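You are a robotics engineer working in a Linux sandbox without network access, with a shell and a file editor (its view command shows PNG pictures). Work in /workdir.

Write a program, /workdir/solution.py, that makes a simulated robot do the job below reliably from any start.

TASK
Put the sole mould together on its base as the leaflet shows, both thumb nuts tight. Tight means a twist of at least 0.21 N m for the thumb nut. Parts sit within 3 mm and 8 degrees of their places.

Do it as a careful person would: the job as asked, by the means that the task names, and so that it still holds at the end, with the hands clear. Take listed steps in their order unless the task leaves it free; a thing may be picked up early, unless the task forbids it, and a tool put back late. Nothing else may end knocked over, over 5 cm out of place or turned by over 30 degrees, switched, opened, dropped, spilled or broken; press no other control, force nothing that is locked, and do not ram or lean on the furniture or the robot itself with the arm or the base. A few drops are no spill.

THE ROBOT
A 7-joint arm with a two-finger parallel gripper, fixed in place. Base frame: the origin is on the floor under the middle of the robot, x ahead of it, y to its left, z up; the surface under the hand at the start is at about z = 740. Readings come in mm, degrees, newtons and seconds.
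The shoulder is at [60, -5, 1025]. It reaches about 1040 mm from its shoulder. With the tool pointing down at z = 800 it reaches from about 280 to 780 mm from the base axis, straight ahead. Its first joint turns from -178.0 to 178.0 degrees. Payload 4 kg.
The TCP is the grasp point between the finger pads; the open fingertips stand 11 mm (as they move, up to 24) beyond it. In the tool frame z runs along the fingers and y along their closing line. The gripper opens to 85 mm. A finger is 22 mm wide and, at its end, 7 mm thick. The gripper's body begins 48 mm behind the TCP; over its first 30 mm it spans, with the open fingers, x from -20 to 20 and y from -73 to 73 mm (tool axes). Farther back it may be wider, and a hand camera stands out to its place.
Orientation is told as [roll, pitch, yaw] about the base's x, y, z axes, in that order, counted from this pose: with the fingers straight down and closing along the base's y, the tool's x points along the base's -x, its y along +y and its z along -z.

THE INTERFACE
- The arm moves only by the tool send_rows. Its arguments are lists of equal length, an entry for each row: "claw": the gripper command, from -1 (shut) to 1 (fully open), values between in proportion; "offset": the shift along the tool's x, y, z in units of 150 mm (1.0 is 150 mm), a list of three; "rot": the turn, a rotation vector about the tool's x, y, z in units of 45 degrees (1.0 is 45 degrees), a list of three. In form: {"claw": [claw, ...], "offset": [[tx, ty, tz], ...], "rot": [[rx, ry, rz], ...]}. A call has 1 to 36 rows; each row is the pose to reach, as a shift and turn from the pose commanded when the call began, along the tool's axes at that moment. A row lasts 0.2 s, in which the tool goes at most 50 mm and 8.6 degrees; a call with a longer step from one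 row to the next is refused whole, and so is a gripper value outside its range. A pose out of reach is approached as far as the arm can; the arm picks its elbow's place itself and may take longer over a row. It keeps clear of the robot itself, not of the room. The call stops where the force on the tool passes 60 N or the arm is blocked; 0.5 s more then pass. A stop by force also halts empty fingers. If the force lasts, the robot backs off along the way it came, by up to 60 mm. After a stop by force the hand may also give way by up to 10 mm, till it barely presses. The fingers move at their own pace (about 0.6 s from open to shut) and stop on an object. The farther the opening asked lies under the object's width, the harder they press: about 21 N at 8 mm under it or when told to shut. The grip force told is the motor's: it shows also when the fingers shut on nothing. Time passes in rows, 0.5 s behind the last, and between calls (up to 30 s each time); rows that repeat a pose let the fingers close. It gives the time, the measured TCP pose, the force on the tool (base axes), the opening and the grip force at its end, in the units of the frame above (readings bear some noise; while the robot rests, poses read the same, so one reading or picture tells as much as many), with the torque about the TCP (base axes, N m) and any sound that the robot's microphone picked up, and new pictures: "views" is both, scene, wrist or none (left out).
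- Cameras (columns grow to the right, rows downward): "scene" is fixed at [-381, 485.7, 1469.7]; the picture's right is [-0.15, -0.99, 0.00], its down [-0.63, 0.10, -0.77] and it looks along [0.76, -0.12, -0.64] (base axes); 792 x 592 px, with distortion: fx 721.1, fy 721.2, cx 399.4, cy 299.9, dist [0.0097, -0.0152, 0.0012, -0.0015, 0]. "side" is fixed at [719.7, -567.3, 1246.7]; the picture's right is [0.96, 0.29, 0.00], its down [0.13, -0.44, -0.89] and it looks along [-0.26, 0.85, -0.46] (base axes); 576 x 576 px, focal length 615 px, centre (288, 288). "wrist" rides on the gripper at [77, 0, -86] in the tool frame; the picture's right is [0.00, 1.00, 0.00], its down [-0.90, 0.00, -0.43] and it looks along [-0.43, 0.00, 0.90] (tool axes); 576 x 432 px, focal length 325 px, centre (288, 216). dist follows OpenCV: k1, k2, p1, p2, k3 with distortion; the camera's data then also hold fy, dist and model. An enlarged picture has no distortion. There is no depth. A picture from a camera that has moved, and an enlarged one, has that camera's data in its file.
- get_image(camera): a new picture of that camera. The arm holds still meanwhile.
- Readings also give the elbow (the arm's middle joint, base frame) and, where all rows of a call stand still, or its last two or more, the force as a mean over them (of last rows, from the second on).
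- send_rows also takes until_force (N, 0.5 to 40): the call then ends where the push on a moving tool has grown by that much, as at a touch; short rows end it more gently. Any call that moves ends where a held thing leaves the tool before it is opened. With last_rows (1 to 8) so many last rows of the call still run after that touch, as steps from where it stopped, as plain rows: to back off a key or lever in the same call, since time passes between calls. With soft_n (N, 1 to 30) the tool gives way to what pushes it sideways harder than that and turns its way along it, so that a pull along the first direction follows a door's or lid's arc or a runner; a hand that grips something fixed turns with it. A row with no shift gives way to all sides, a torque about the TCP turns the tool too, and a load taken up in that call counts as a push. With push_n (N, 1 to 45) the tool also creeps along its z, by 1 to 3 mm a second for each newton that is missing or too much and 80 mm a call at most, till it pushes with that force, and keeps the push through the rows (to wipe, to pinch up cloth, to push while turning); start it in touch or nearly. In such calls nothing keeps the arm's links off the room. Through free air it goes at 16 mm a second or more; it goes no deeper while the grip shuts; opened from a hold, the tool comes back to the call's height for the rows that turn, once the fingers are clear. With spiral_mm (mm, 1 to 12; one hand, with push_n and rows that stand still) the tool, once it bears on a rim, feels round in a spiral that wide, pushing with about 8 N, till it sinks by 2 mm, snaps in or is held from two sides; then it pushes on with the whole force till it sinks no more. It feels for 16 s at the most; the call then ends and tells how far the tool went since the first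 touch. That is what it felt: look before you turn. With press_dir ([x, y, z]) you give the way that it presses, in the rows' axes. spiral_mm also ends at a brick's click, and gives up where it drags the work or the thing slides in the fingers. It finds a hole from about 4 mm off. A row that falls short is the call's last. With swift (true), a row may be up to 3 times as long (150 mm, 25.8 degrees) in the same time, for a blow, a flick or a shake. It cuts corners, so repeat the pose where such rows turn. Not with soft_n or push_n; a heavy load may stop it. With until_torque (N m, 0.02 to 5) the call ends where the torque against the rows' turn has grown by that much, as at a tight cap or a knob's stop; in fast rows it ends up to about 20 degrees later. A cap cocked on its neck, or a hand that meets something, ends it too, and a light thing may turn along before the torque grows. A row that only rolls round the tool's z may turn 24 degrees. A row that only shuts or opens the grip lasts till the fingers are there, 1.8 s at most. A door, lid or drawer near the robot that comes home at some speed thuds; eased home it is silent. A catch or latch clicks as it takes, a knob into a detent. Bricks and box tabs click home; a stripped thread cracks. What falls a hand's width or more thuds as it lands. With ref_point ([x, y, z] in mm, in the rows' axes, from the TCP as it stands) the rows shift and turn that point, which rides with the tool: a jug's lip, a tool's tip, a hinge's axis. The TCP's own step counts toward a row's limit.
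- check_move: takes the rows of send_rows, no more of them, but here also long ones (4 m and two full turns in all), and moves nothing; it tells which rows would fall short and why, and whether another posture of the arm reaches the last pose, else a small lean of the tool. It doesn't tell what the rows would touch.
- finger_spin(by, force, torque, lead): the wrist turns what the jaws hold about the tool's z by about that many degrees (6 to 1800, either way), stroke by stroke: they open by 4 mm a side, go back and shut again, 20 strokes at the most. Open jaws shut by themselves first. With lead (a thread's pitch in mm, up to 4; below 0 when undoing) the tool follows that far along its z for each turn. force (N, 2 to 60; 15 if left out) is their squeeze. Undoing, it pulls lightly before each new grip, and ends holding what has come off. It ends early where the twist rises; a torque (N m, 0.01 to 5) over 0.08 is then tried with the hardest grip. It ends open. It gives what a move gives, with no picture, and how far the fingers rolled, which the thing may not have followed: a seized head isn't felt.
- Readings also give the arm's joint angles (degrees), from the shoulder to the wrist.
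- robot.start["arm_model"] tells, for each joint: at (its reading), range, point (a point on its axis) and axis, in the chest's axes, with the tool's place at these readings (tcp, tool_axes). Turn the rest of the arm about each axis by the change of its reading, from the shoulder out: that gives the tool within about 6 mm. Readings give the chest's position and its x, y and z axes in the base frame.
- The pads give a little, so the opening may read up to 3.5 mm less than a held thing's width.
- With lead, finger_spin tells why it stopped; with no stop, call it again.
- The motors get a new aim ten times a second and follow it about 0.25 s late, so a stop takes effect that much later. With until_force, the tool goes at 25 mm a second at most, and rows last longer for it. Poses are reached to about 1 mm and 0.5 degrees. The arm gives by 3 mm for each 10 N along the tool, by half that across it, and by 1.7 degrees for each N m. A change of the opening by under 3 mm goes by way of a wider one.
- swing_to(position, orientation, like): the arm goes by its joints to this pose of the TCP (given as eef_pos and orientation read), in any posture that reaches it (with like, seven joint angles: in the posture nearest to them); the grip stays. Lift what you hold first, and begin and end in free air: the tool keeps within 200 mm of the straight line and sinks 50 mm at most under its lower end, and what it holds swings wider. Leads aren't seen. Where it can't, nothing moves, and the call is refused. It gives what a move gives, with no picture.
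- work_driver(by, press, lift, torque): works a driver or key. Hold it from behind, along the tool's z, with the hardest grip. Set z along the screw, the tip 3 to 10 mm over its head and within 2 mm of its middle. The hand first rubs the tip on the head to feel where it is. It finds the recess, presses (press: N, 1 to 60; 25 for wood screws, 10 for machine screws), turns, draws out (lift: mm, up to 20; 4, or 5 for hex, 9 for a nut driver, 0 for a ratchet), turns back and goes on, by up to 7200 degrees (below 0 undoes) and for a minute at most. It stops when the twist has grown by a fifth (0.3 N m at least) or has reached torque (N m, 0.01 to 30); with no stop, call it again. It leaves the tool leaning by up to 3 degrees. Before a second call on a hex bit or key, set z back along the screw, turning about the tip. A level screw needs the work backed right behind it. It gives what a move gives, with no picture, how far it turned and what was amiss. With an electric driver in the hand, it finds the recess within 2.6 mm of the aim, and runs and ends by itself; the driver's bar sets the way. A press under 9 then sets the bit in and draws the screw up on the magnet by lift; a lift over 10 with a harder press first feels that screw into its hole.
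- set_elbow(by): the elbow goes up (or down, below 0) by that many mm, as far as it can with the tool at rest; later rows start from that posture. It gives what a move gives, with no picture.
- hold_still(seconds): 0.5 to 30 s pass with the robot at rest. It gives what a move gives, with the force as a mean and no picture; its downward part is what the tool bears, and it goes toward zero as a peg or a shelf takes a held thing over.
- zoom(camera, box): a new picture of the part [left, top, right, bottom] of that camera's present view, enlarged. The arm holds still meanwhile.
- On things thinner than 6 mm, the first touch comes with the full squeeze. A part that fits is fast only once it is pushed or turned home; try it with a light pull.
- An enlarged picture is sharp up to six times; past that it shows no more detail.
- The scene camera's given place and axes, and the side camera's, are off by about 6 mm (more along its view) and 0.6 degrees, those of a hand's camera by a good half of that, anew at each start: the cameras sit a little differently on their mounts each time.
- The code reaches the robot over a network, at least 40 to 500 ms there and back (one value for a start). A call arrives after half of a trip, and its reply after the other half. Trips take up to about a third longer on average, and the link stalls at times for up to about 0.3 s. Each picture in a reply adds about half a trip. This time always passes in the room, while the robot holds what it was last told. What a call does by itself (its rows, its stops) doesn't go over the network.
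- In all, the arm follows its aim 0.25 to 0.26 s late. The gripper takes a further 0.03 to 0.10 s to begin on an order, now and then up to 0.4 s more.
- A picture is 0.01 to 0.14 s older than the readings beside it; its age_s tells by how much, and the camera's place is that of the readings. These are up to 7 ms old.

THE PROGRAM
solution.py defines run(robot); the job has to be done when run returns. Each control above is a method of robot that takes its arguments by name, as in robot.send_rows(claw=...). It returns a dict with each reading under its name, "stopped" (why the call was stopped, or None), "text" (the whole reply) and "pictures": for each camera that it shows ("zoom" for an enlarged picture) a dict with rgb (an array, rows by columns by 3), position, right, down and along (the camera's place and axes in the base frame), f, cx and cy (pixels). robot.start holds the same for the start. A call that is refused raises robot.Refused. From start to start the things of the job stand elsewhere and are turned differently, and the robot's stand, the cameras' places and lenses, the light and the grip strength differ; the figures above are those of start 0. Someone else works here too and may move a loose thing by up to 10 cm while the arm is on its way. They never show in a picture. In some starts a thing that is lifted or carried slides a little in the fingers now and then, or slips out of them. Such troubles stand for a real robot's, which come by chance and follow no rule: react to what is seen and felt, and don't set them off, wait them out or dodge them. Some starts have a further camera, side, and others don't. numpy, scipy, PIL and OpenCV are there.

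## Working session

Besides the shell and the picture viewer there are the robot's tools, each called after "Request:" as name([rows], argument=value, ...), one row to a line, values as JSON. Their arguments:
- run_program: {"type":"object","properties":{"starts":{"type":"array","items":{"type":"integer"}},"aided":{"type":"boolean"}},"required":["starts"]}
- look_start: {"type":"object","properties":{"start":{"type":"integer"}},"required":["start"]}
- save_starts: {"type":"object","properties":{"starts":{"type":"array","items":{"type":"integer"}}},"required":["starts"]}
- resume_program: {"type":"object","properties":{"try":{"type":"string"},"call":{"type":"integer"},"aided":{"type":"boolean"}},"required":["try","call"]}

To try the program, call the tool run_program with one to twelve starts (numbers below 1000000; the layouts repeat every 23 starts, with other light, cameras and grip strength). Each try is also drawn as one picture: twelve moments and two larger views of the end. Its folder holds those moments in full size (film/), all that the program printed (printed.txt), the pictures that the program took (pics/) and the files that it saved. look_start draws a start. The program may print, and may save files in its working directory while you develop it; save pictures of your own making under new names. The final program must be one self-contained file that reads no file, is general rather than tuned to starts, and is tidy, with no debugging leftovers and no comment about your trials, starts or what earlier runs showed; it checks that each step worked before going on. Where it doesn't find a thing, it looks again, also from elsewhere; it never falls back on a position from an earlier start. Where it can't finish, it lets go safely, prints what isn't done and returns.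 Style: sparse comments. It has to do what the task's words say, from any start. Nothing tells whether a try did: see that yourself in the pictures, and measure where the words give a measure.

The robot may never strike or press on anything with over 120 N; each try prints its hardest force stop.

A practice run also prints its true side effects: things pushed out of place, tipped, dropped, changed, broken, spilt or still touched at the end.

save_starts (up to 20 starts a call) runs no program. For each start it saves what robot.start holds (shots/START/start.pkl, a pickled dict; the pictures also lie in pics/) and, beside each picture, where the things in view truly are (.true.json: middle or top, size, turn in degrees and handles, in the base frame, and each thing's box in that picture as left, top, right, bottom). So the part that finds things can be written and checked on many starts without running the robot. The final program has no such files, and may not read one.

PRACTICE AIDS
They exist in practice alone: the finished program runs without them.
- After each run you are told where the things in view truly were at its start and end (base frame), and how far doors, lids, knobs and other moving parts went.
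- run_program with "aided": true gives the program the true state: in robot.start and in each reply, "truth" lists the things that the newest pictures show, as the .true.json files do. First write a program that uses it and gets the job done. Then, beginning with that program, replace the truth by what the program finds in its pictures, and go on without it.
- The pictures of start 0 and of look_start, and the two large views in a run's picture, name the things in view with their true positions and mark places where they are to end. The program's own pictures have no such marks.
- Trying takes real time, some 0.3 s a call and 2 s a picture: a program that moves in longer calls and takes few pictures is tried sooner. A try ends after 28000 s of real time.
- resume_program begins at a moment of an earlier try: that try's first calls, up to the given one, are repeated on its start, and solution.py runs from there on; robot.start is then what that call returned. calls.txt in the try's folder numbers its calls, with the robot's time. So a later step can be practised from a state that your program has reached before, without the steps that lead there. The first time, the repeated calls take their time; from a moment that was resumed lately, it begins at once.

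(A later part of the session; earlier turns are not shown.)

View /workdir/tmp/o.png

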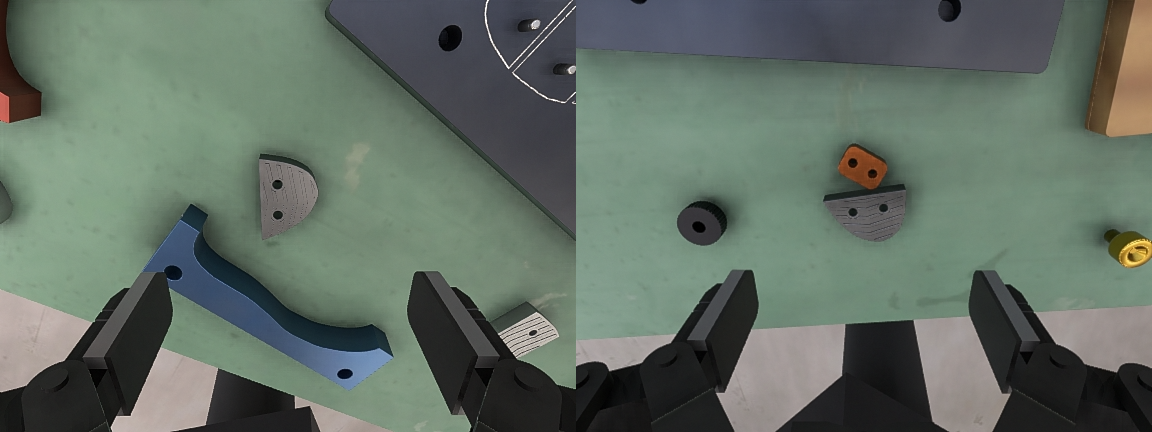

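```bash
cd /workdir/dev; ls; wc -l a_base.py b_arm.py c_shapes.py d_vision.py e_plan.py e2_fallen.py f_job.py g_run.py; cat mk.sh mkclean.sh m1.py dbg.py
```

```text
a_base.py
b_arm.py
c_shapes.py
d_vision.py
dbg.py
e1.py
e10.py
e11.py
e12.py
e13.py
e14.py
e2.py
e2_fallen.py
e3.py
e4.py
e5.py
e6.py
e7.py
e8.py
e9.py
e_plan.py
ed.py
f_job.py
g_run.py
m1.py
m2.py
m3.py
mk.sh
mkclean.sh
old
old2
old3
old4
old9
p.py
q1.py
st.py
state.py
x0.py
   81 a_base.py
  185 b_arm.py
  171 c_shapes.py
  307 d_vision.py
  146 e_plan.py
  303 e2_fallen.py
  620 f_job.py
   10 g_run.py
 1823 total
#!/bin/bash
cd /workdir/dev; cat a_base.py b_arm.py c_shapes.py d_vision.py e_plan.py e2_fallen.py f_job.py g_run.py "$@" > ../solution.py; python3 -c "exec(open('/workdir/solution.py').read())"
#!/bin/bash
cd /workdir/dev
cat a_base.py b_arm.py c_shapes.py d_vision.py e_plan.py e2_fallen.py f_job.py g_run.py | python3 -c "
import sys,re
s=sys.stdin.read()
s=s.replace('\n    def note(self, *args):\n        pass\n','')
s=re.sub(r'(?m)^ *self\.note\(.*\n','',s)
open('/workdir/solution.py','w').write(s)
"
python3 -c "exec(open('/workdir/solution.py').read())"; grep -c note ../solution.py
_run = run
def run(robot):
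    try:
        _run(Counting(robot))
    except SystemError as e:
        print('CAP', e)
    print('end', round(time.time() - T0))
import pickle, time, sys
np.set_printoptions(precision=1, suppress=True, linewidth=220)
LOG = []
_vi = View.__init__
def _init(self, picture, width, mount, light=None):
    _vi(self, picture, width, mount, light); self.n = len(LOG)
    LOG.append(self.n)
    pickle.dump(dict(pic=picture, width=width, mount=mount, light=light), open(f'v{self.n:03d}.pkl', 'wb'))
View.__init__ = _init
CALLS = [0]
class Counting:
    def __init__(self, robot): self._r = robot; self.start = robot.start; self.Refused = robot.Refused
    def __getattr__(self, name):
        f = getattr(self._r, name)
        def g(**k):
            if CALLS[0] > 2000 or time.time() - T0 > 6000: raise SystemError('cap')
            r = f(**k); CALLS[0] += 1
            st = r.get('stopped'); open('joints.txt', 'a').write(f"{CALLS[0]} {name} {r.get('eef_pos')} {r.get('joint angles')} {r.get('gripper_width')} {r.get('contact_force')}\n")
            extra = [l for l in r['text'].splitlines() if l != st and any(w in l.lower() for w in ('sound', 'short', 'reach', 'heard'))]
            if st and 'as much as was asked' not in st or extra: log('    !', CALLS[0], name, st, extra, r.get('eef_pos'))
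            return r
        return g
def log(*a):
    with open('log.txt', 'a') as f: _print(*a, file=f)
_print = print
def print(*a):
    _print(CALLS[0], *a); log('>>>', CALLS[0], *a)
FITS = []; STEP = [-1]; T0 = time.time()
def note(self, what, *a):
    arm = self.arm; tag = f'{CALLS[0]:3d} {what:7s}'
    if a and isinstance(a[0], Fit):
        f = a[0]; ref = a[1].pose if isinstance(a[1], Thing) else f.view.tool @ a[1]
        FITS.append(dict(what=what, n=f.view.n, shape=f.shape.name, guess=ref, pose=f.pose, q=f.quality, load=arm.load)); pickle.dump(FITS, open('fits.pkl', 'wb'))
        extra = ('F', arm.force, np.array(arm.reply['wrist_torque']) * 100, 'w', arm.width) if what == 'held' else ()
        log(tag, f'v{f.view.n} {f.shape.name} q{f.quality:.2f} u{f.support:.2f} s{f.seen:.2f}', unscrew(inv(ref) @ f.pose), *extra)
    elif what == 'plan':
        p = a[0]; log(tag, f'cost {p.cost:.2f} w{p.width} tilt {slant(p.grip @ DOWN):.0f} lean {np.degrees(np.arcsin(p.grip[2, 1])):.0f} open {p.opening}', '' if a[1] else 'RELAY')
    elif what == 'regrip':
        t, p = a; log(tag, t.shape.name, f'cost {p.cost:.1f} left {p.left} w {p.width} open {p.opening} pick tilt {slant(p.pick(t.pose) @ DOWN):.0f} roll {roll_of(p.pick(t.pose)):.0f} put tilt {slant(p.rest @ p.grip @ DOWN):.0f}')
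        pickle.dump(dict(pose=t.pose, shape=t.shape.name), open(f'regrip{CALLS[0]}.pkl', 'wb'))
    elif what == 'found':
        log(tag, f'v{len(LOG) - 1}', a[0], *[f'{m:.2f} {p} {s}' for m, p, s in a[1]]); save_state(self, f'f{CALLS[0]}')
    elif what == 'inspect':
        log(tag, f'v{len(LOG) - 1}', a[0], ' '.join(f'{m:.2f}' for m in a[1]), *a[2:])
    elif what == 'seen':
        log(tag, f'v{a[0].n}', a[1].shape.name, unscrew(inv(a[2]) @ a[1].pose)[[0, 1, 5]], a[1].pose[:3, 3])
    elif what == 'step':
        STEP[0] += 1; save_state(self, STEP[0]); log('==', STEP[0], a[0].name, round(time.time() - T0))
    elif what == 'stock':
        log(tag, f'v{len(LOG)}', 'missing', [s.name for s in SEARCH_ORDER if self.missing(s)]); save_state(self, f'c{CALLS[0]}')
    elif a and isinstance(a[0], np.ndarray) and a[0].shape == (4, 4):
        log(tag, 'err', arm.pose[:3, 3] - a[0][:3, 3], unscrew(inv(a[0]) @ arm.pose)[3:], 'F', arm.force, 'w', arm.width, arm.reply['grip_force'], 't', arm.reply['t'], *a[1:])
    else: log(tag, *a)
Job.note = note
SHAPES = {s.name: s for s in list(globals().values()) if isinstance(s, Shape)}
def save_state(job, step):
    d = {k: v for k, v in job.__dict__.items() if k not in ('robot', 'arm', 'things', 'base', 'off_table', 'views', 'held', 'tight', 'regrip')}
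    d['arm'] = {k: v for k, v in job.arm.__dict__.items() if k not in ('robot', 'reply')}
    d['reply'] = {k: v for k, v in job.arm.reply.items() if k != 'pictures'}
    d['things'] = [(t.shape.name, t.place, job.things.index(t.host) if t.host else None) for t in job.things]
    d['calls'] = CALLS[0]; d['step'] = step
    pickle.dump(d, open(f'state{step}.pkl', 'wb'))
def load_state(robot):
    import base64, zlib
    d = pickle.loads(zlib.decompress(base64.b64decode(STATE)))
    job = Job.__new__(Job); job.robot = robot; job.arm = Arm.__new__(Arm); job.arm.__dict__.update(d.pop('arm')); job.arm.robot = robot; job.arm.reply = d.pop('reply')
    T = d.pop('things'); job.things = [Thing(SHAPES[n], p) for n, p, h in T]; job.held = None
    for t, (n, p, h) in zip(job.things, T): t.host = None if h is None else job.things[h]
    job.base = job.things[0]; CALLS[0] = d.pop('calls'); step = d.pop('step'); job.__dict__.update(d)
    job.take_stock([])
    return job, step
STATE = None
```

```bash
cd /workdir/dev; cat f_job.py | head -420
```

```text
# ---------------------------------------------------------------- the job

ANY_HEIGHT = LEVEL + [0, 0, 6, 0, 0, 0]
SEARCH_ORDER = (RACK, LID, RED, BLUE, WAIST, BALL, HEEL, TOE, NUT, BUSH, CORE, PLUG, PIN, WASHER)
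CARRY_HEIGHT = 84
THREAD, PITCH, TIGHT, FIRM = 6.5, 1.25, 0.25, 0.31
ASIDE = [np.zeros(2)] * 2 + [*disc(0.8)[::8], *disc(1.6)[3::6], *disc(2.5)[::4]]


class Job:
    def __init__(self, robot):
        self.robot, self.arm = robot, Arm(robot)
        self.mount, self.light, self.table = np.eye(4), None, 740.0
        self.things, self.fumbles, self.held, self.regrip, self.tight = [], [], None, None, set()
        self.ground, self.last_grip = np.zeros((441, 421), np.uint8), self.arm.pose
        first = robot.start['pictures']['wrist']
        self.setback = ((self.arm.pose @ CAMERA)[2, 3] - first['position'][2]) / first['along'][2]

    # ------------------------------------------------------------ moving and looking

    def hanging(self, T):
        """How far the fingers, or what they hold, reach under the TCP."""
        points = [[0, 0, 26]]
        if self.arm.load:
            points += [p for prism in self.held.shape.prisms for z in (prism.low, prism.high)
                       for p in apply(self.held.place, lifted(prism.outline, z))]
        return T[2, 3] - apply(T, points)[:, 2].min()

    def clear(self, T):
        """The pose, raised till it clears all that is on the table."""
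        return raised(T, max(0, self.table + CARRY_HEIGHT + self.hanging(T) - T[2, 3]))

    def unwind(self):
        """Brings a contorted arm back into its plain posture, high over the table."""
        arm = self.arm
        arm.follow(arm.route([within_reach(raised(self.clear(arm.aim), 100))], 24))
        plain = [raised(self.clear(tool_pose(polar(r, azimuth(arm.aim[:3, 3]), self.table), 0)), 130) for r in (480, 600)]
        for T in [arm.aim, *plain] if strain(arm.aim) < 0.8 else plain:
            if arm.swing(T) and not arm.contorted():
                break

    def way_to(self, goal):
        """A route clear of the table. Where the wrist would come straight on it, the fingers point down in between."""
        arm, step = self.arm, 24 if self.arm.load else 42
        start, end = ([self.clear(T)] * int(self.clear(T)[2, 3] > T[2, 3] + 1) for T in (arm.aim, goal))
        poses = arm.route([*start, *end, goal], step)
        bends = [posture(T)[1][5] for T in poses]
        if min(bends) < min(32, bends[0] - 8, bends[-1] - 8):
            upright = [self.clear(tool_pose(T[:3, 3], roll_of(T))) for T in (*(start or [arm.aim]), *(end or [goal]))]
            return arm.route([*start, *upright, *end, goal], step)
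        return poses

    def move(self, goal, opening=None):
        arm = self.arm
        for _ in range(3):
            if arm.contorted():
                self.unwind()
            short = arm.follow(self.way_to(goal), opening)
            if arm.reply['stopped']:
                raise Trouble('the arm was stopped on its way')
            arm.lift_elbow()
            if not short and (arm.load or not arm.contorted()):
                break

    def view(self, picture):
        """The picture's view, its told place moved along its axis to where the hand carries the camera."""
        position = np.array(picture['position']) + self.setback * np.array(picture['along'])
        return View({**picture, 'position': position}, self.arm.width, self.mount, self.light)

    def look(self):
        view = self.view(self.robot.get_image(camera='wrist')['pictures']['wrist'])
        self.light = view.light
        self.arm.agree_with(view.tool)
        return view

    def look_from(self, T):
        self.move(self.clear(T))
        if not self.arm.load and self.arm.opening < 85:
            self.arm.grip(85)
        return self.look()

    def sweep(self, height=230):
        """Pictures of the whole table, to both sides till it ends."""
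        views, start = [], azimuth(self.robot.start['eef_pos'])
        for way in (1, -1):
            for k in range(way < 0, 6):
                angle, rings = np.clip(start + 30 * way * k, -100, 100), [(400, 25), (620, 33)]
                pair = [self.look_from(tool_pose(polar(r, angle, self.table + height), 0, tilt))
                        for r, tilt in rings[::1 - k % 2 * 2]]
                views += pair
                ahead = np.array([polar(r, angle + way * a, self.table) for r in range(300, 850, 20) for a in (20, 25)])
                if way * angle == 100 or max(sample(view.colour('table'), view.project(ahead)).mean() for view in pair) < 0.04:
                    break
        return views

    def look_round(self, place):
        return [self.look_from(vantage(place, 270, roll, tilt)) for roll, tilt in ((-70, 0), (0, 16), (70, 0))]

    # ------------------------------------------------------------ keeping stock

    def survey(self):
        for height in (230, 190, 270):
            try:
                views = self.sweep(height)
                self.find_base(views)
                return self.take_stock(views)
            except Trouble as trouble:
                print(f'Looking again: {trouble}.')
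        raise Stuck('the base was not found')

    def find_base(self, views):
        fits = [fit for view in views for fit in find(view, BASE, self.table, ANY_HEIGHT)]
        rough = fits or [fit for view in views for fit in find(view, ANY_BASE, self.table, ANY_HEIGHT)]
        if not rough:
            raise Trouble('the base is not in sight')
        pose = max(rough, key=lambda f: f.quality * f.seen).pose
        for roll, tilt, aside in ((-105, 0, 0), (-35, 25, 45), (35, 0, -45), (105, 20, 0), (0, 12, -45), (0, 5, 45)):
            views.append(self.look_from(vantage(apply(pose, [0, 0, PLATE]), 250, roll, tilt) @ shift(y=aside)))
            for fit in find(views[-1], BASE, pose[2, 3], ANY_HEIGHT, pose[:3, 3], 130)[:1]:
                fits.append(fit)
                pose = flat(*fit.pose[:2, 3], self.table, heading(fit.pose))
        fits = [Fit(fit.view, BASE, fit.pose, [9, 9, 9, 2, 2, 2], span=2) for fit in fits if apart(fit.pose, pose) < 20]
        if len(fits) < 4:
            raise Trouble('the base is not seen clearly')
        mount, pose, miss = calibrate(fits)
        self.note('mount', round(self.setback, 1), len(fits), np.round(unscrew(mount), 2).tolist(), pose[:3, 3], round(heading(pose), 2), round(miss, 2))
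        if miss > 1.5:
            raise Trouble('the views of the base disagree')
        self.mount, self.table, self.base = mount, pose[2, 3], Thing(BASE, pose)
        self.things = [self.base]
        for view in views:
            view.remount(self.mount)

    def of(self, shape, loose=True):
        return [t for t in self.things if t.shape is shape and not (loose and t.host)]

    def missing(self, shape):
        wanted = max(1, sum(step[0] is shape for step in STEPS))
        return wanted > len(self.of(shape, False)) + bool(self.arm.load and self.held.shape is shape)

    def taken(self, pose):
        """Whether a known thing fills that place."""
        return any(cv2.pointPolygonTest(prism.outline.astype(np.float32), point[:2].tolist(), True) > -3 and point[2] < prism.high - 2
                   for thing in self.things if thing.shape is not RACK or pose[2, 3] < self.table + 2
                   for point in [apply(inv(thing.pose), pose[:3, 3])] for prism in thing.shape.prisms)

    def floor(self, shape, pose):
        """The height under which a part in a hole is out of sight."""
        return self.table + 20 if shape is PIN and pose[2, 3] > self.table + 2 else 0

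    def votes(self, views, shape, T):
        """How many of the views show the shape standing at that place."""
        return sum(bool(find(view, shape, T[2, 3], near=T[:3, 3], within=4, floor=self.floor(shape, T))) for view in views)

    def racked(self, views, shape):
        """The slots of the rack that are seen to hold a part which isn't in stock."""
        for T in (rack.pose @ shift(*slot) for rack in self.of(RACK) for slot in RACKED.get(shape, ())):
            if not self.taken(T) and any(self.votes([view], shape, T) for view in views):
                yield T

    def standing(self, views, shape, z):
        """The poses in which a part that isn't in stock is seen to stand on the height z, the sure ones first."""
        fits = []
        for view in views:
            fits += find(view, shape, z)
            yield from (fit.pose for fit in fits if fit.quality * fit.seen > 0.85 and not self.taken(fit.pose))
        yield from (fit.pose for fit in sorted(fits, key=lambda f: -f.quality * f.seen) if not self.taken(fit.pose))

    def take_stock(self, views):
        """Lists the parts that the views show, and what they show of the table."""
        for shape in SEARCH_ORDER:
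            poses = chain(self.racked(views, shape), self.standing(views, shape, self.table))
            while self.missing(shape) and (pose := next(poses, None)) is not None:
                self.things.append(Thing(shape, pose))
        for view in views:
            _, uv = plan_view(view, GROUND_LOW, GROUND_LOW + GROUND_CELL * (np.array(self.ground.shape[::-1]) - 1), GROUND_CELL, self.table)
            self.ground |= sample(view.colour('table'), uv) > 0.7
        for thing in self.things:
            stamp(self.ground, layers(thing.shape.face, thing.pose), GROUND_LOW, GROUND_CELL)
        solid = cv2.morphologyEx(self.ground, cv2.MORPH_CLOSE, np.ones((9, 9)))
        self.off_table = cv2.distanceTransform(1 - solid, cv2.DIST_L2, 3) * GROUND_CELL
        self.note('stock')

    def lookouts(self):
        """Sets of views with the places that they cover: round the hand and its last grip, then the whole table."""
        hand, grip, base = (np.r_[T[:2, 3], self.table] for T in (self.arm.pose, self.last_grip, self.base.pose))
        table = sorted((polar(r, a, self.table) for r in (450, 700) for a in range(-100, 101, 25)), key=lambda p: norm(p - hand))
        for height, first, second in ((200, hand, grip), (250, base, hand)):
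            for place in (first, second) if norm(first - second) > 100 else (first,):
                yield self.look_round(place), [place]
            yield self.sweep(height), table

    def search(self, shape):
        """Looks for a missing part and takes it into stock."""
        for views, areas in self.lookouts():
            for pose in self.racked(views, shape):
                return self.things.append(Thing(shape, pose))
            fits = []
            for area in areas:
                near = [view for view in views if norm(view.eye[:2] - area[:2]) < 350]
                if len(near) > 1 and all(fit.merit < 0.82 for fit in fits):
                    fits += Search(near, shape, self.things, self.relief(shift(*area))).best()
            self.note('found', shape.name, [(round(f.merit, 2), apply(f.pose, shape.middle), round(slant(f.pose))) for f in fits])
            if any(self.inspect(shape, fit.pose) for fit in sorted(fits, key=lambda f: -f.merit)[:3] if fit.merit > 0.5):
                return
            for z in (self.table, self.table + PLATE) if shape is PIN else (self.table,):
                for pose in islice((T for T in self.standing(views, shape, z) if self.votes(views, shape, T) > 1), 2):
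                    if self.votes(self.look_round(pose[:3, 3]), shape, pose) > 1 + (shape is PIN):
                        return self.things.append(Thing(shape, pose)) if shape is PIN else self.admit(shape, pose)
        raise Stuck(f'the {shape.name} was not found')

    def inspect(self, shape, guess):
        """Looks closely at what may be a missing part; tells whether it was, and has been taken into stock."""
        middle = apply(guess, shape.middle)
        views = [self.look_from(vantage(middle, 215 + 0.5 * shape.size, roll, tilt)) for roll, tilt in ((-85, -6), (0, 10), (85, -6))]
        search = Search(views, shape, self.things, self.relief(shift(*middle)))
        fits = search.turned(guess)
        if max(fit.merit for fit in fits) < 0.82:
            fits += search.best(3)
        best = max(fits, key=lambda f: f.merit)
        self.note('inspect', shape.name, [round(f.merit, 2) for f in fits], apply(best.pose, shape.middle), best.pose[:3, 2] * 100)
        # Beside what isn't table, such as the leaflet with its pictures of the parts, a find has to be surer.
        amid = search.relief.outside(disc(shape.size + 25, *apply(best.pose, shape.middle)[:2])).max() < 5
        found = best.merit > (0.6 if amid else 0.68)
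        if found:
            mirrored = shape is PLUG and best.pose[:3, 2] @ guess[:3, 2] < 0
            self.admit(shape, flipped(shape, best.pose) if mirrored else best.pose)
        return found

    def magnify(self, place, reach):
        """An enlarged picture of a place, from above."""
        view = self.look_from(vantage(place, 170, 0, 20))
        middle, half = view.project(place), reach * view.f / norm(place - view.eye)
        box = np.clip([middle - half, middle + half], 0, view.size).astype(int).ravel().tolist()
        return self.view(self.robot.zoom(camera='wrist', box=box)['pictures']['zoom'])

    def admit(self, shape, pose):
        """Takes a part back into stock, after making sure which end is which."""
        middle, on_end = apply(pose, shape.middle), abs(pose[2, 2]) > 0.7
        if shape is PLUG and on_end:
            top = middle + UP * shape.height / 2
            ink = lettering(self.magnify(top, 20), top)
            self.note('ink', ink)
            wrong = (ink > 0.06) != (pose[2, 2] > 0)
        elif shape is PIN and not on_end:
            lead = taper_lead(self.magnify(middle, 34), pose)
            self.note('taper', lead)
            wrong = lead < 0
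        else:
            wrong = shape in REVERSIBLE and pose[2, 2] < 0
        pose = flipped(shape, pose) if wrong else pose
        relief = self.relief(pose)
        under = relief.under(apply(pose, shape.surface), relief.solid)
        floor = max(float(np.median(under)), self.table)
        level = slant(pose) < (12 if np.ptp(under) < 1 and shape.size < 60 else 2.5) and abs(middle[2] - floor - shape.middle[2]) < 3.5
        if level and (floor < self.table + 1 or shape.drop):
            pose = flat(*middle[:2], floor, heading(pose)) @ shift(*-shape.middle[:2])
        elif np.ptp(relief.under(apply(pose, shape.surface), relief.wide)) < 1:
            pose = raised(pose, np.clip(floor - apply(pose, shape.corners)[:, 2].min(), -3, 3))
        self.things.append(Thing(shape, pose, fallen=not level or floor > self.table + 1))

    def relief(self, pose, without=None):
        return Relief([t for t in self.things if t is not without], pose[:3, 3], self.table, self.off_table, self.fumbles)

    def spot(self, thing, view, within):
        """Looks for a loose thing round its last place and takes over what is seen."""
        pose, others = thing.pose, [t for t in self.of(thing.shape) if t is not thing]
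        fits = find(view, thing.shape, pose[2, 3], near=pose[:3, 3], within=within, floor=self.floor(thing.shape, pose))
        fits = [fit for fit in fits if all(apart(fit.pose, t.pose) > 10 for t in others)]
        if fits:
            thing.place = min((fits[0].pose @ spin for spin in headings(thing.shape)), key=lambda T: abs(heading(inv(pose) @ T)))
        return bool(fits)

    def screen(self, view, thing, *more):
        """The pixels in which the fingers, their load or other parts of the mould hide the thing."""
        bodies = [t for t in (*self.things, *more) if (t.host or t.fallen) and t is not thing]
        if self.arm.load:
            bodies.append(Thing(self.held.shape, view.tool @ self.held.place))
        return view.hidden(bodies, thing.pose[2, 3] + thing.shape.face.high)

    def track(self, thing, view, *more):
        """Renews the pose of the base or of a part on it; tells whether the view shows it well enough for that."""
        fit = Fit(view, thing.shape, thing.pose, hidden=self.screen(view, thing, *more), span=2 if thing.host else 3)
        self.note('track', fit, thing)
        if fit.quality < 0.6 or fit.seen < 0.06:
            return False
        change = unscrew(inv(thing.pose) @ fit.pose)
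        trust = 1 if norm(change[:2]) > 2 else np.clip(2.5 * fit.seen, 0.4, 0.9)
        thing.place = thing.place @ screw(trust * change)
        return True

    def glimpses(self, view):
        """Poses of the tool near this view's from which the base shows past the load, the best first."""
        rated, wrist = [], posture(view.tool)[1][4]
        for x, y, z, roll in product((-110, -55, 0, 55, 110), (-110, -55, 0, 55, 110), (0, 60), (0, -40, 40)):
            T = self.clear(flat(*view.tool[:3, 3] + [x, y, z], roll) @ shift(*-view.tool[:3, 3]) @ view.tool)
            if strain(T) < 0.9 and abs(posture(T)[1][4] - wrist) < 45:
                other = view.moved(T)
                seen = other.edges(BASE, self.base.pose, self.screen(other, self.base))[1]
                rated.append((norm([x, y, z, 2 * roll]) / 1000 - min(seen, 0.35), T))
        return [T for _, T in sorted(rated, key=lambda option: option[0])]

    def track_base(self, view):
        """Makes sure of the base's pose, from other sides if need be; tells whether this view did."""
        if self.track(self.base, view):
            return True
        for T in self.glimpses(view)[:4]:
            if self.track(self.base, self.look_from(T)):
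                return False
        last = self.base.pose
        for view in self.look_round(last[:3, 3]):
            for guess in [fit.pose for fit in find(view, BASE, self.table, near=last[:3, 3], within=140)] + [last]:
                self.base.place = guess
                fit = Fit(view, BASE, guess, hidden=self.screen(view, self.base), span=8)
                if fit.quality > 0.7 and fit.seen > 0.2:
                    self.base.place = fit.pose
                    return False
        raise Trouble('the base is not where it was')

    # ------------------------------------------------------------ handling

    def take(self, thing, seat):
        """Grips the thing so that it can go to the seat; tells whether there was such a grip."""
        shape = thing.shape
        for _ in range(3):
            before = thing.pose
            plan = Plan(shape, before, self.relief(before), seat, self.relief(seat, thing))
            direct = plan.cost < 10
            if not direct:
                plan = Plan(shape, before, self.relief(before))
            self.note('plan', plan, direct)
            if plan.cost > BARRED:
                thing.fallen = True
                raise Trouble(f'the {shape.name} is hemmed in')
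            view = self.look_from(raised(plan.pick(before), 110 if shape.reach > 50 else 75))
            if not self.spot(thing, view, 8) and not (before[2, 3] < self.table + 2 and self.spot(thing, view, 130)):
                self.things.remove(thing)
                raise Trouble(f'the {shape.name} is not where it was')
            self.note('seen', view, thing, before)
            if apart(before, thing.pose) < 8 and (not shape.turns or abs(heading(inv(before) @ thing.pose)) < 8):
                break
        self.grasp(thing, plan)
        return direct

    def grasp(self, thing, plan):
        arm, shape, pick = self.arm, thing.shape, plan.pick(thing.pose)
        self.things.remove(thing)
        self.fumbles.append(pick)
        arm.line(raised(pick, 40), opening=plan.opening)
        if arm.line(raised(pick, -0.6 * shape.drop), step=3, until_force=5) and arm.pose[2, 3] > pick[2, 3] + 3:
            raise Trouble(f'the fingers met something beside the {shape.name}')
        arm.grip(0)
        self.note('grip', pick)
        if not -4.5 - 0.25 * plan.width * thing.fallen < arm.width - plan.width < 5 + 3 * thing.fallen:
            arm.grip(plan.opening)
            raise Trouble(f'the fingers missed the {shape.name}')
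        self.last_grip = self.fumbles.pop()
        self.held = Thing(shape, inv(arm.pose) @ pick @ inv(plan.grip), fallen=thing.fallen)
        arm.load = arm.width

    def stand_up(self, thing):
        """Lays a fallen part down again, upright or else a quarter turn nearer to that."""
        plan = Regrip(thing.shape, thing.pose, self.relief(thing.pose), self.relief(thing.pose, thing))
        if plan.cost > BARRED:
            self.things.remove(thing)
            raise Trouble(f'the fallen {thing.shape.name} is out of reach')
        self.note('regrip', thing, plan)
        self.move(self.clear(plan.pick(thing.pose)), plan.opening)
        self.grasp(thing, plan)
        self.regrip = plan
        self.set_down()

    def see_held(self, view):
        """Renews the held part's place in the fingers; gives how far it has slid or swung in them."""
        shape, hold, slack = self.held.shape, self.held.place, [2, 2, 0.7, 1.5, 1.5, 3]
        best = Fit(view, shape, view.tool @ hold, slack)
        self.note('held', best, hold)
        pads, merit = shift(z=tip_reach(self.arm.width) - 6), best.support + 0.1
        for x, z, angle in product((0, -4, 4), (0, 2.5, 5, 8), (0, -3, 3, -7, 7, -13, 13)):
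            doubt = (0.01 * (abs(x) + z) + 0.005 * abs(angle)) * min(1, 30 / shape.size)
            if merit < 1 - doubt:
                fit = Fit(view, shape, view.tool @ shift(x, 0, z) @ pads @ turn(y=angle) @ inv(pads) @ hold, slack)
                if fit.support - doubt > merit:
                    best, merit = fit, fit.support - doubt
                    self.note('slid', best, hold)
        self.held.place = inv(view.tool) @ best.pose
        return unlike(shape, hold, self.held.place)

    def lower(self, goal, touches):
        """Lowers the held part by light touches, each a little aside of the last; gives how far it stays over the goal."""
        arm, entry, goal = self.arm, self.held.shape.entry, raised(goal, self.held.shape.drop)
        self.move(raised(goal, max(self.clear(goal)[2, 3], arm.aim[2, 3]) - goal[2, 3]))
        for height in (entry + 10, entry + 5):
            arm.line(raised(goal, height), step=10)
        if norm(arm.pose[:3, 3] - raised(goal, height)[:3, 3]) > 10:
            raise Trouble(f'the hand does not get down to the seat of the {self.held.shape.name}')
        centre, lowest, misses = np.zeros(2), entry, 0
        while misses < touches:
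            aside = centre + ASIDE[misses]
            arm.line(shift(*aside, -3) @ goal, step=1.1, until_force=3.5)
            height = arm.pose[2, 3] - goal[2, 3]
            self.note('down', goal, aside)
            if height < 2:
                break
            centre, lowest, misses = (aside, height, 1) if height < lowest - 2.5 else (centre, lowest, misses + 1)
            if misses < touches:
                arm.follow([raised(arm.aim, 2.5), shift(*centre + ASIDE[misses], height + 2.5) @ goal], until_force=20)
        return height

    def let_go(self, gap):
        arm = self.arm
        arm.line(raised(arm.aim, max(0, arm.pose[2, 3] - arm.aim[2, 3] - 0.5)))
        arm.grip(arm.load + gap + 1)
        closing = arm.aim[:3, 1]
        arm.line(shift(*70 * (UP - closing[2] * closing)) @ arm.aim)

    def free_poses(self, shape, rest):
        """Poses on bare table with room for the part and the fingers, the handiest first."""
        bare = cv2.morphologyEx(self.ground, cv2.MORPH_CLOSE, np.ones((3, 3)))
        for thing in self.things:
```

```bash
cd /workdir/dev; sed -n 420,620p f_job.py; cat g_run.py
```

```text
        for thing in self.things:
            stamp(bare, layers(thing.shape.face, thing.pose), GROUND_LOW, GROUND_CELL, 0)
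        room, rated = cv2.distanceTransform(bare, cv2.DIST_L2, 3) * GROUND_CELL, []
        points = np.vstack([shape.surface[::1 + len(shape.surface) // 60], shape.middle])
        for r, angle, yaw in product(range(440, 700, 30), range(-100, 101, 4), range(0, 360, 30)):
            pose = flat(*polar(r, angle, self.table), azimuth(polar(r, angle, 0)) + yaw) @ rest
            clearance = sample(room, (apply(pose, points)[:, :2] - GROUND_LOW) / GROUND_CELL + 0.5)
            margin = min(clearance.min(), clearance[-1] - 20, 50)
            if margin > 12:
                rated.append((apart(pose, self.arm.pose) / 150 + abs(r - 550) / 80 + 80 / margin, pose))
        return [pose for _, pose in sorted(rated, key=lambda option: option[0])]

    def set_down(self, seat=None):
        """Puts the held part on a free place of the table, so that it can go on from there."""
        arm, shape, hold = self.arm, self.held.shape, self.held.place
        rest, left = (self.regrip.rest, self.regrip.left) if self.held.fallen else (np.eye(4), 0)
        options = []
        for pose in self.free_poses(shape, rest)[:400]:
            if len(options) > 24 or len(options) > 5 and min(option[0] for option in options) < 5:
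                break
            if max(strain(raised(pose @ inv(hold), z)) for z in (0, 90)) > 1.1:
                continue
            relief = self.relief(pose)
            cost = relief.cost(raised(pose @ inv(hold), shape.drop), arm.load + 4) + 0.05 * len(options)
            if cost < BARRED and seat is not None:
                cost += Plan(shape, pose, relief, seat, self.relief(seat)).cost
            elif cost < BARRED and left >= 1:
                cost += min(Regrip(shape, pose, relief, relief).cost - 12 * (left - 1), 60) / 2
            options.append((cost, pose))
        if not options:
            raise Stuck(f'there is no room for the {shape.name}')
        cost, pose = min(options, key=lambda option: option[0])
        self.note('setdown', round(cost, 1), len(options), pose[:3, 3], round(radius(pose[:3, 3])), round(roll_of(pose @ inv(hold))))
        self.move(self.clear(pose @ inv(hold)))
        if not self.held.fallen:
            self.see_held(self.look())
        goal = pose @ inv(self.held.place)
        arm.line(raised(goal, 25))
        arm.line(raised(goal, -5), step=3, until_force=4)
        self.note('laid', goal)
        self.let_go(12)
        if self.held.fallen and not left:
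            self.admit(shape, pose)
        elif not left or left >= 1 and not self.inspect(shape, pose):
            self.things.append(Thing(shape, pose, fallen=left > 0))

    def fetch(self, shape, seat):
        """Takes up a part in a grip that brings it to the seat."""
        for _ in range(8):
            if self.missing(shape):
                self.search(shape)
            thing = min(self.of(shape), key=lambda t: (not t.fallen, radius(t.pose[:3, 3])))
            if thing.fallen:
                self.stand_up(thing)
            elif self.take(thing, seat):
                return
            else:
                self.set_down(seat)
        raise Trouble(f'no grip takes the {shape.name} to its seat')

    def put_in(self, shape, host, offset):
        """Brings a part to its seat on the host and leaves it there."""
        arm, thing = self.arm, Thing(shape, offset, host)
        if self.missing(shape) and apart(arm.pose, thing.pose) < 30 and all(self.seated(thing)):
            self.things.append(thing)
            return thing
        self.fetch(shape, thing.pose)
        for touches in (8, 20):
            cost, seat, gap = drop_off(shape, host.pose @ offset, self.held.place, arm.load, self.relief(host.pose))
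            place = inv(host.pose) @ seat
            view = self.look_from(seat @ inv(self.held.place))
            if self.see_held(view) > 8 and shape.reach > 50:
                raise Trouble(f'the {shape.name} has slid in the fingers')
            if not self.track_base(view):
                view = self.look_from(host.pose @ place @ inv(self.held.place))
                self.see_held(view)
                self.track(self.base, view)
            if host is not self.base:
                self.track(host, view)
            if self.lower(host.pose @ place @ inv(self.held.place), touches) < min(2 + touches / 8, shape.entry - 3):
                break
        else:
            raise Trouble(f'the {shape.name} does not go in')
        self.let_go(gap)
        thing.place = place
        if not any(self.seated(thing)):
            raise Trouble(f'the {shape.name} is not in its seat')
        self.things.append(thing)
        return thing

    def seated(self, thing):
        """Tells, view by view, whether a part is seen in its seat."""
        place = thing.pose[:3, 3]
        for T in (self.arm.aim, vantage(place, 200, -60, 0), vantage(place, 200, 60, 0)):
            view = self.look_from(T)
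            self.track(self.base, view, thing)
            height = 4 if thing.shape is NUT else 0.7
            fit = Fit(view, thing.shape, thing.pose, [1, 1, height, 1, 1, 1], self.screen(view, thing), floor=self.table + PLATE)
            self.note('placed', fit, thing)
            yield fit.quality > 0.5 and apart(fit.pose, thing.pose) < 2.5

    def tighten(self, nut, travel=np.inf):
        """Runs the nut down stroke by stroke, by that far or else till the twist shows that it is tight."""
        arm, centre = self.arm, shift(*nut.pose[:3, 3])
        cost, angle, grip = stroke(centre, self.relief(centre))
        self.note('stroke', cost, angle, slant(grip @ DOWN), roll_of(centre @ grip))
        if cost > BARRED:
            raise Stuck('a thumb nut is out of reach')
        self.move(self.clear(centre @ grip), 46)
        arm.line(raised(centre @ grip, 3), step=5, until_force=8)
        heights, twists, bearing = [], [], nut in self.tight
        for _ in range(int(10 * 360 / angle)):
            fit = Fit(self.look(), NUT, centre, [0.3, 0.3, 3, 0.01, 0.01, 1])
            self.note('nut', fit, nut)
            if fit.quality > 0.5:
                heights.append(fit.pose[2, 3])
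                centre = shift(*centre[:2, 3], heights[-1])
                nut.place = raised(nut.place, heights[-1] - nut.pose[2, 3])
                if heights[0] - heights[-1] > travel:
                    break
            arm.line(centre @ grip)
            arm.grip(0)
            if not 23 < arm.width < 31:
                arm.grip(46)
                raise Trouble('the fingers missed the thumb nut')
            if bearing:
                twists.append(self.twist(centre, grip, min(angle, 52)))
                bearing = twists[-1] > 0.13
            else:
                arc = [centre @ shift(z=-PITCH * a / 360) @ turn(z=-a) @ grip for a in np.arange(7.5, angle + 1, 7.5)]
                bearing = arm.follow(arc, until_torque=0.14)
                self.note('turned', arc[-1], arm.reply['wrist_torque'], arm.reply['joint angles'][2::2])
            arm.grip(46)
            if twists and max(twists) > max(TIGHT, FIRM - 0.01 * len(twists)):
                self.tight.add(nut)
                break
            turned = (20 - heading(arm.aim @ inv(centre @ grip))) % 360 - 20
            back = np.linspace(turned, 0, int(abs(turned) / 22) + 2)[1:]
            arm.follow([centre @ turn(z=-a) @ grip for a in (*back, 0)], swift=True)
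            arm.lift_elbow()
        else:
            raise Trouble('the thumb nut does not come tight')
        arm.line(raised(arm.aim, 70))

    def twist(self, centre, grip, angle):
        """Turns a nut that bears in small steps; gives the greatest twist that it has held at rest."""
        twists = [0.0]
        for turned in np.arange(3, angle, 3):
            self.arm.follow([centre @ turn(z=-turned) @ grip], until_force=40)
            twists.append(self.arm.reply['wrist_torque'][2])
            if twists[-1] > FIRM:
                break
        self.note('twists', twists, self.arm.width, self.arm.reply['grip_force'], self.arm.force)
        return max(twists)

    def recover(self):
        self.move(self.clear(self.arm.aim))
        if self.arm.load:
            self.set_down()

    def insist(self, step, *arguments):
        for attempt in range(12):
            try:
                if attempt:
                    self.recover()
                return step(*arguments)
            except (Trouble, self.robot.Refused) as trouble:
                print(f'Trying again: {trouble}.')
        raise Stuck('a step has failed time and again')

    def assemble(self):
        for shape, host, offset in STEPS:
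            self.note('step', shape)
            thing = self.insist(self.put_in, shape, self.of(host, False)[0], raised(offset, THREAD * (shape is NUT)))
            if shape is NUT and self.of(NUT):
                # One nut alone would lever the lid up: it stops short of its washer till the other one bears.
                self.insist(self.tighten, thing, THREAD - 1)
        second, first = thing, next(t for t in self.of(NUT, False) if t is not thing)
        for nut in (second, first, second):
            self.insist(self.tighten, nut)

    def withdraw(self):
        """Lays down what is still held and takes the open hand well clear."""
        try:
            self.recover()
        except (Trouble, Stuck, self.robot.Refused):
            if self.arm.load:
                self.arm.line(raised(self.arm.aim, -300), step=5, until_force=4)
                self.let_go(12)
        self.arm.line(within_reach(raised(self.clear(self.arm.aim), 90)), opening=85)

    def undone(self):
        shapes = dict.fromkeys(step[0] for step in STEPS)
        short = [s.name for s in shapes if sum(step[0] is s for step in STEPS) > sum(bool(t.host) for t in self.of(s, False))]
        return [f'putting in the {name}' for name in short] + ['tightening the thumb nuts'] * (len(self.tight) < 2)

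    def note(self, *args):
        pass




def run(robot):
    job = Job(robot)
    try:
        job.survey()
        job.assemble()
    except (Stuck, robot.Refused) as reason:
        print(f'Giving up: {reason}.')
    job.withdraw()
    print('Not done: ' + ', '.join(job.undone()) + '.' if job.undone() else 'The mould is together and both thumb nuts are tight.')
```

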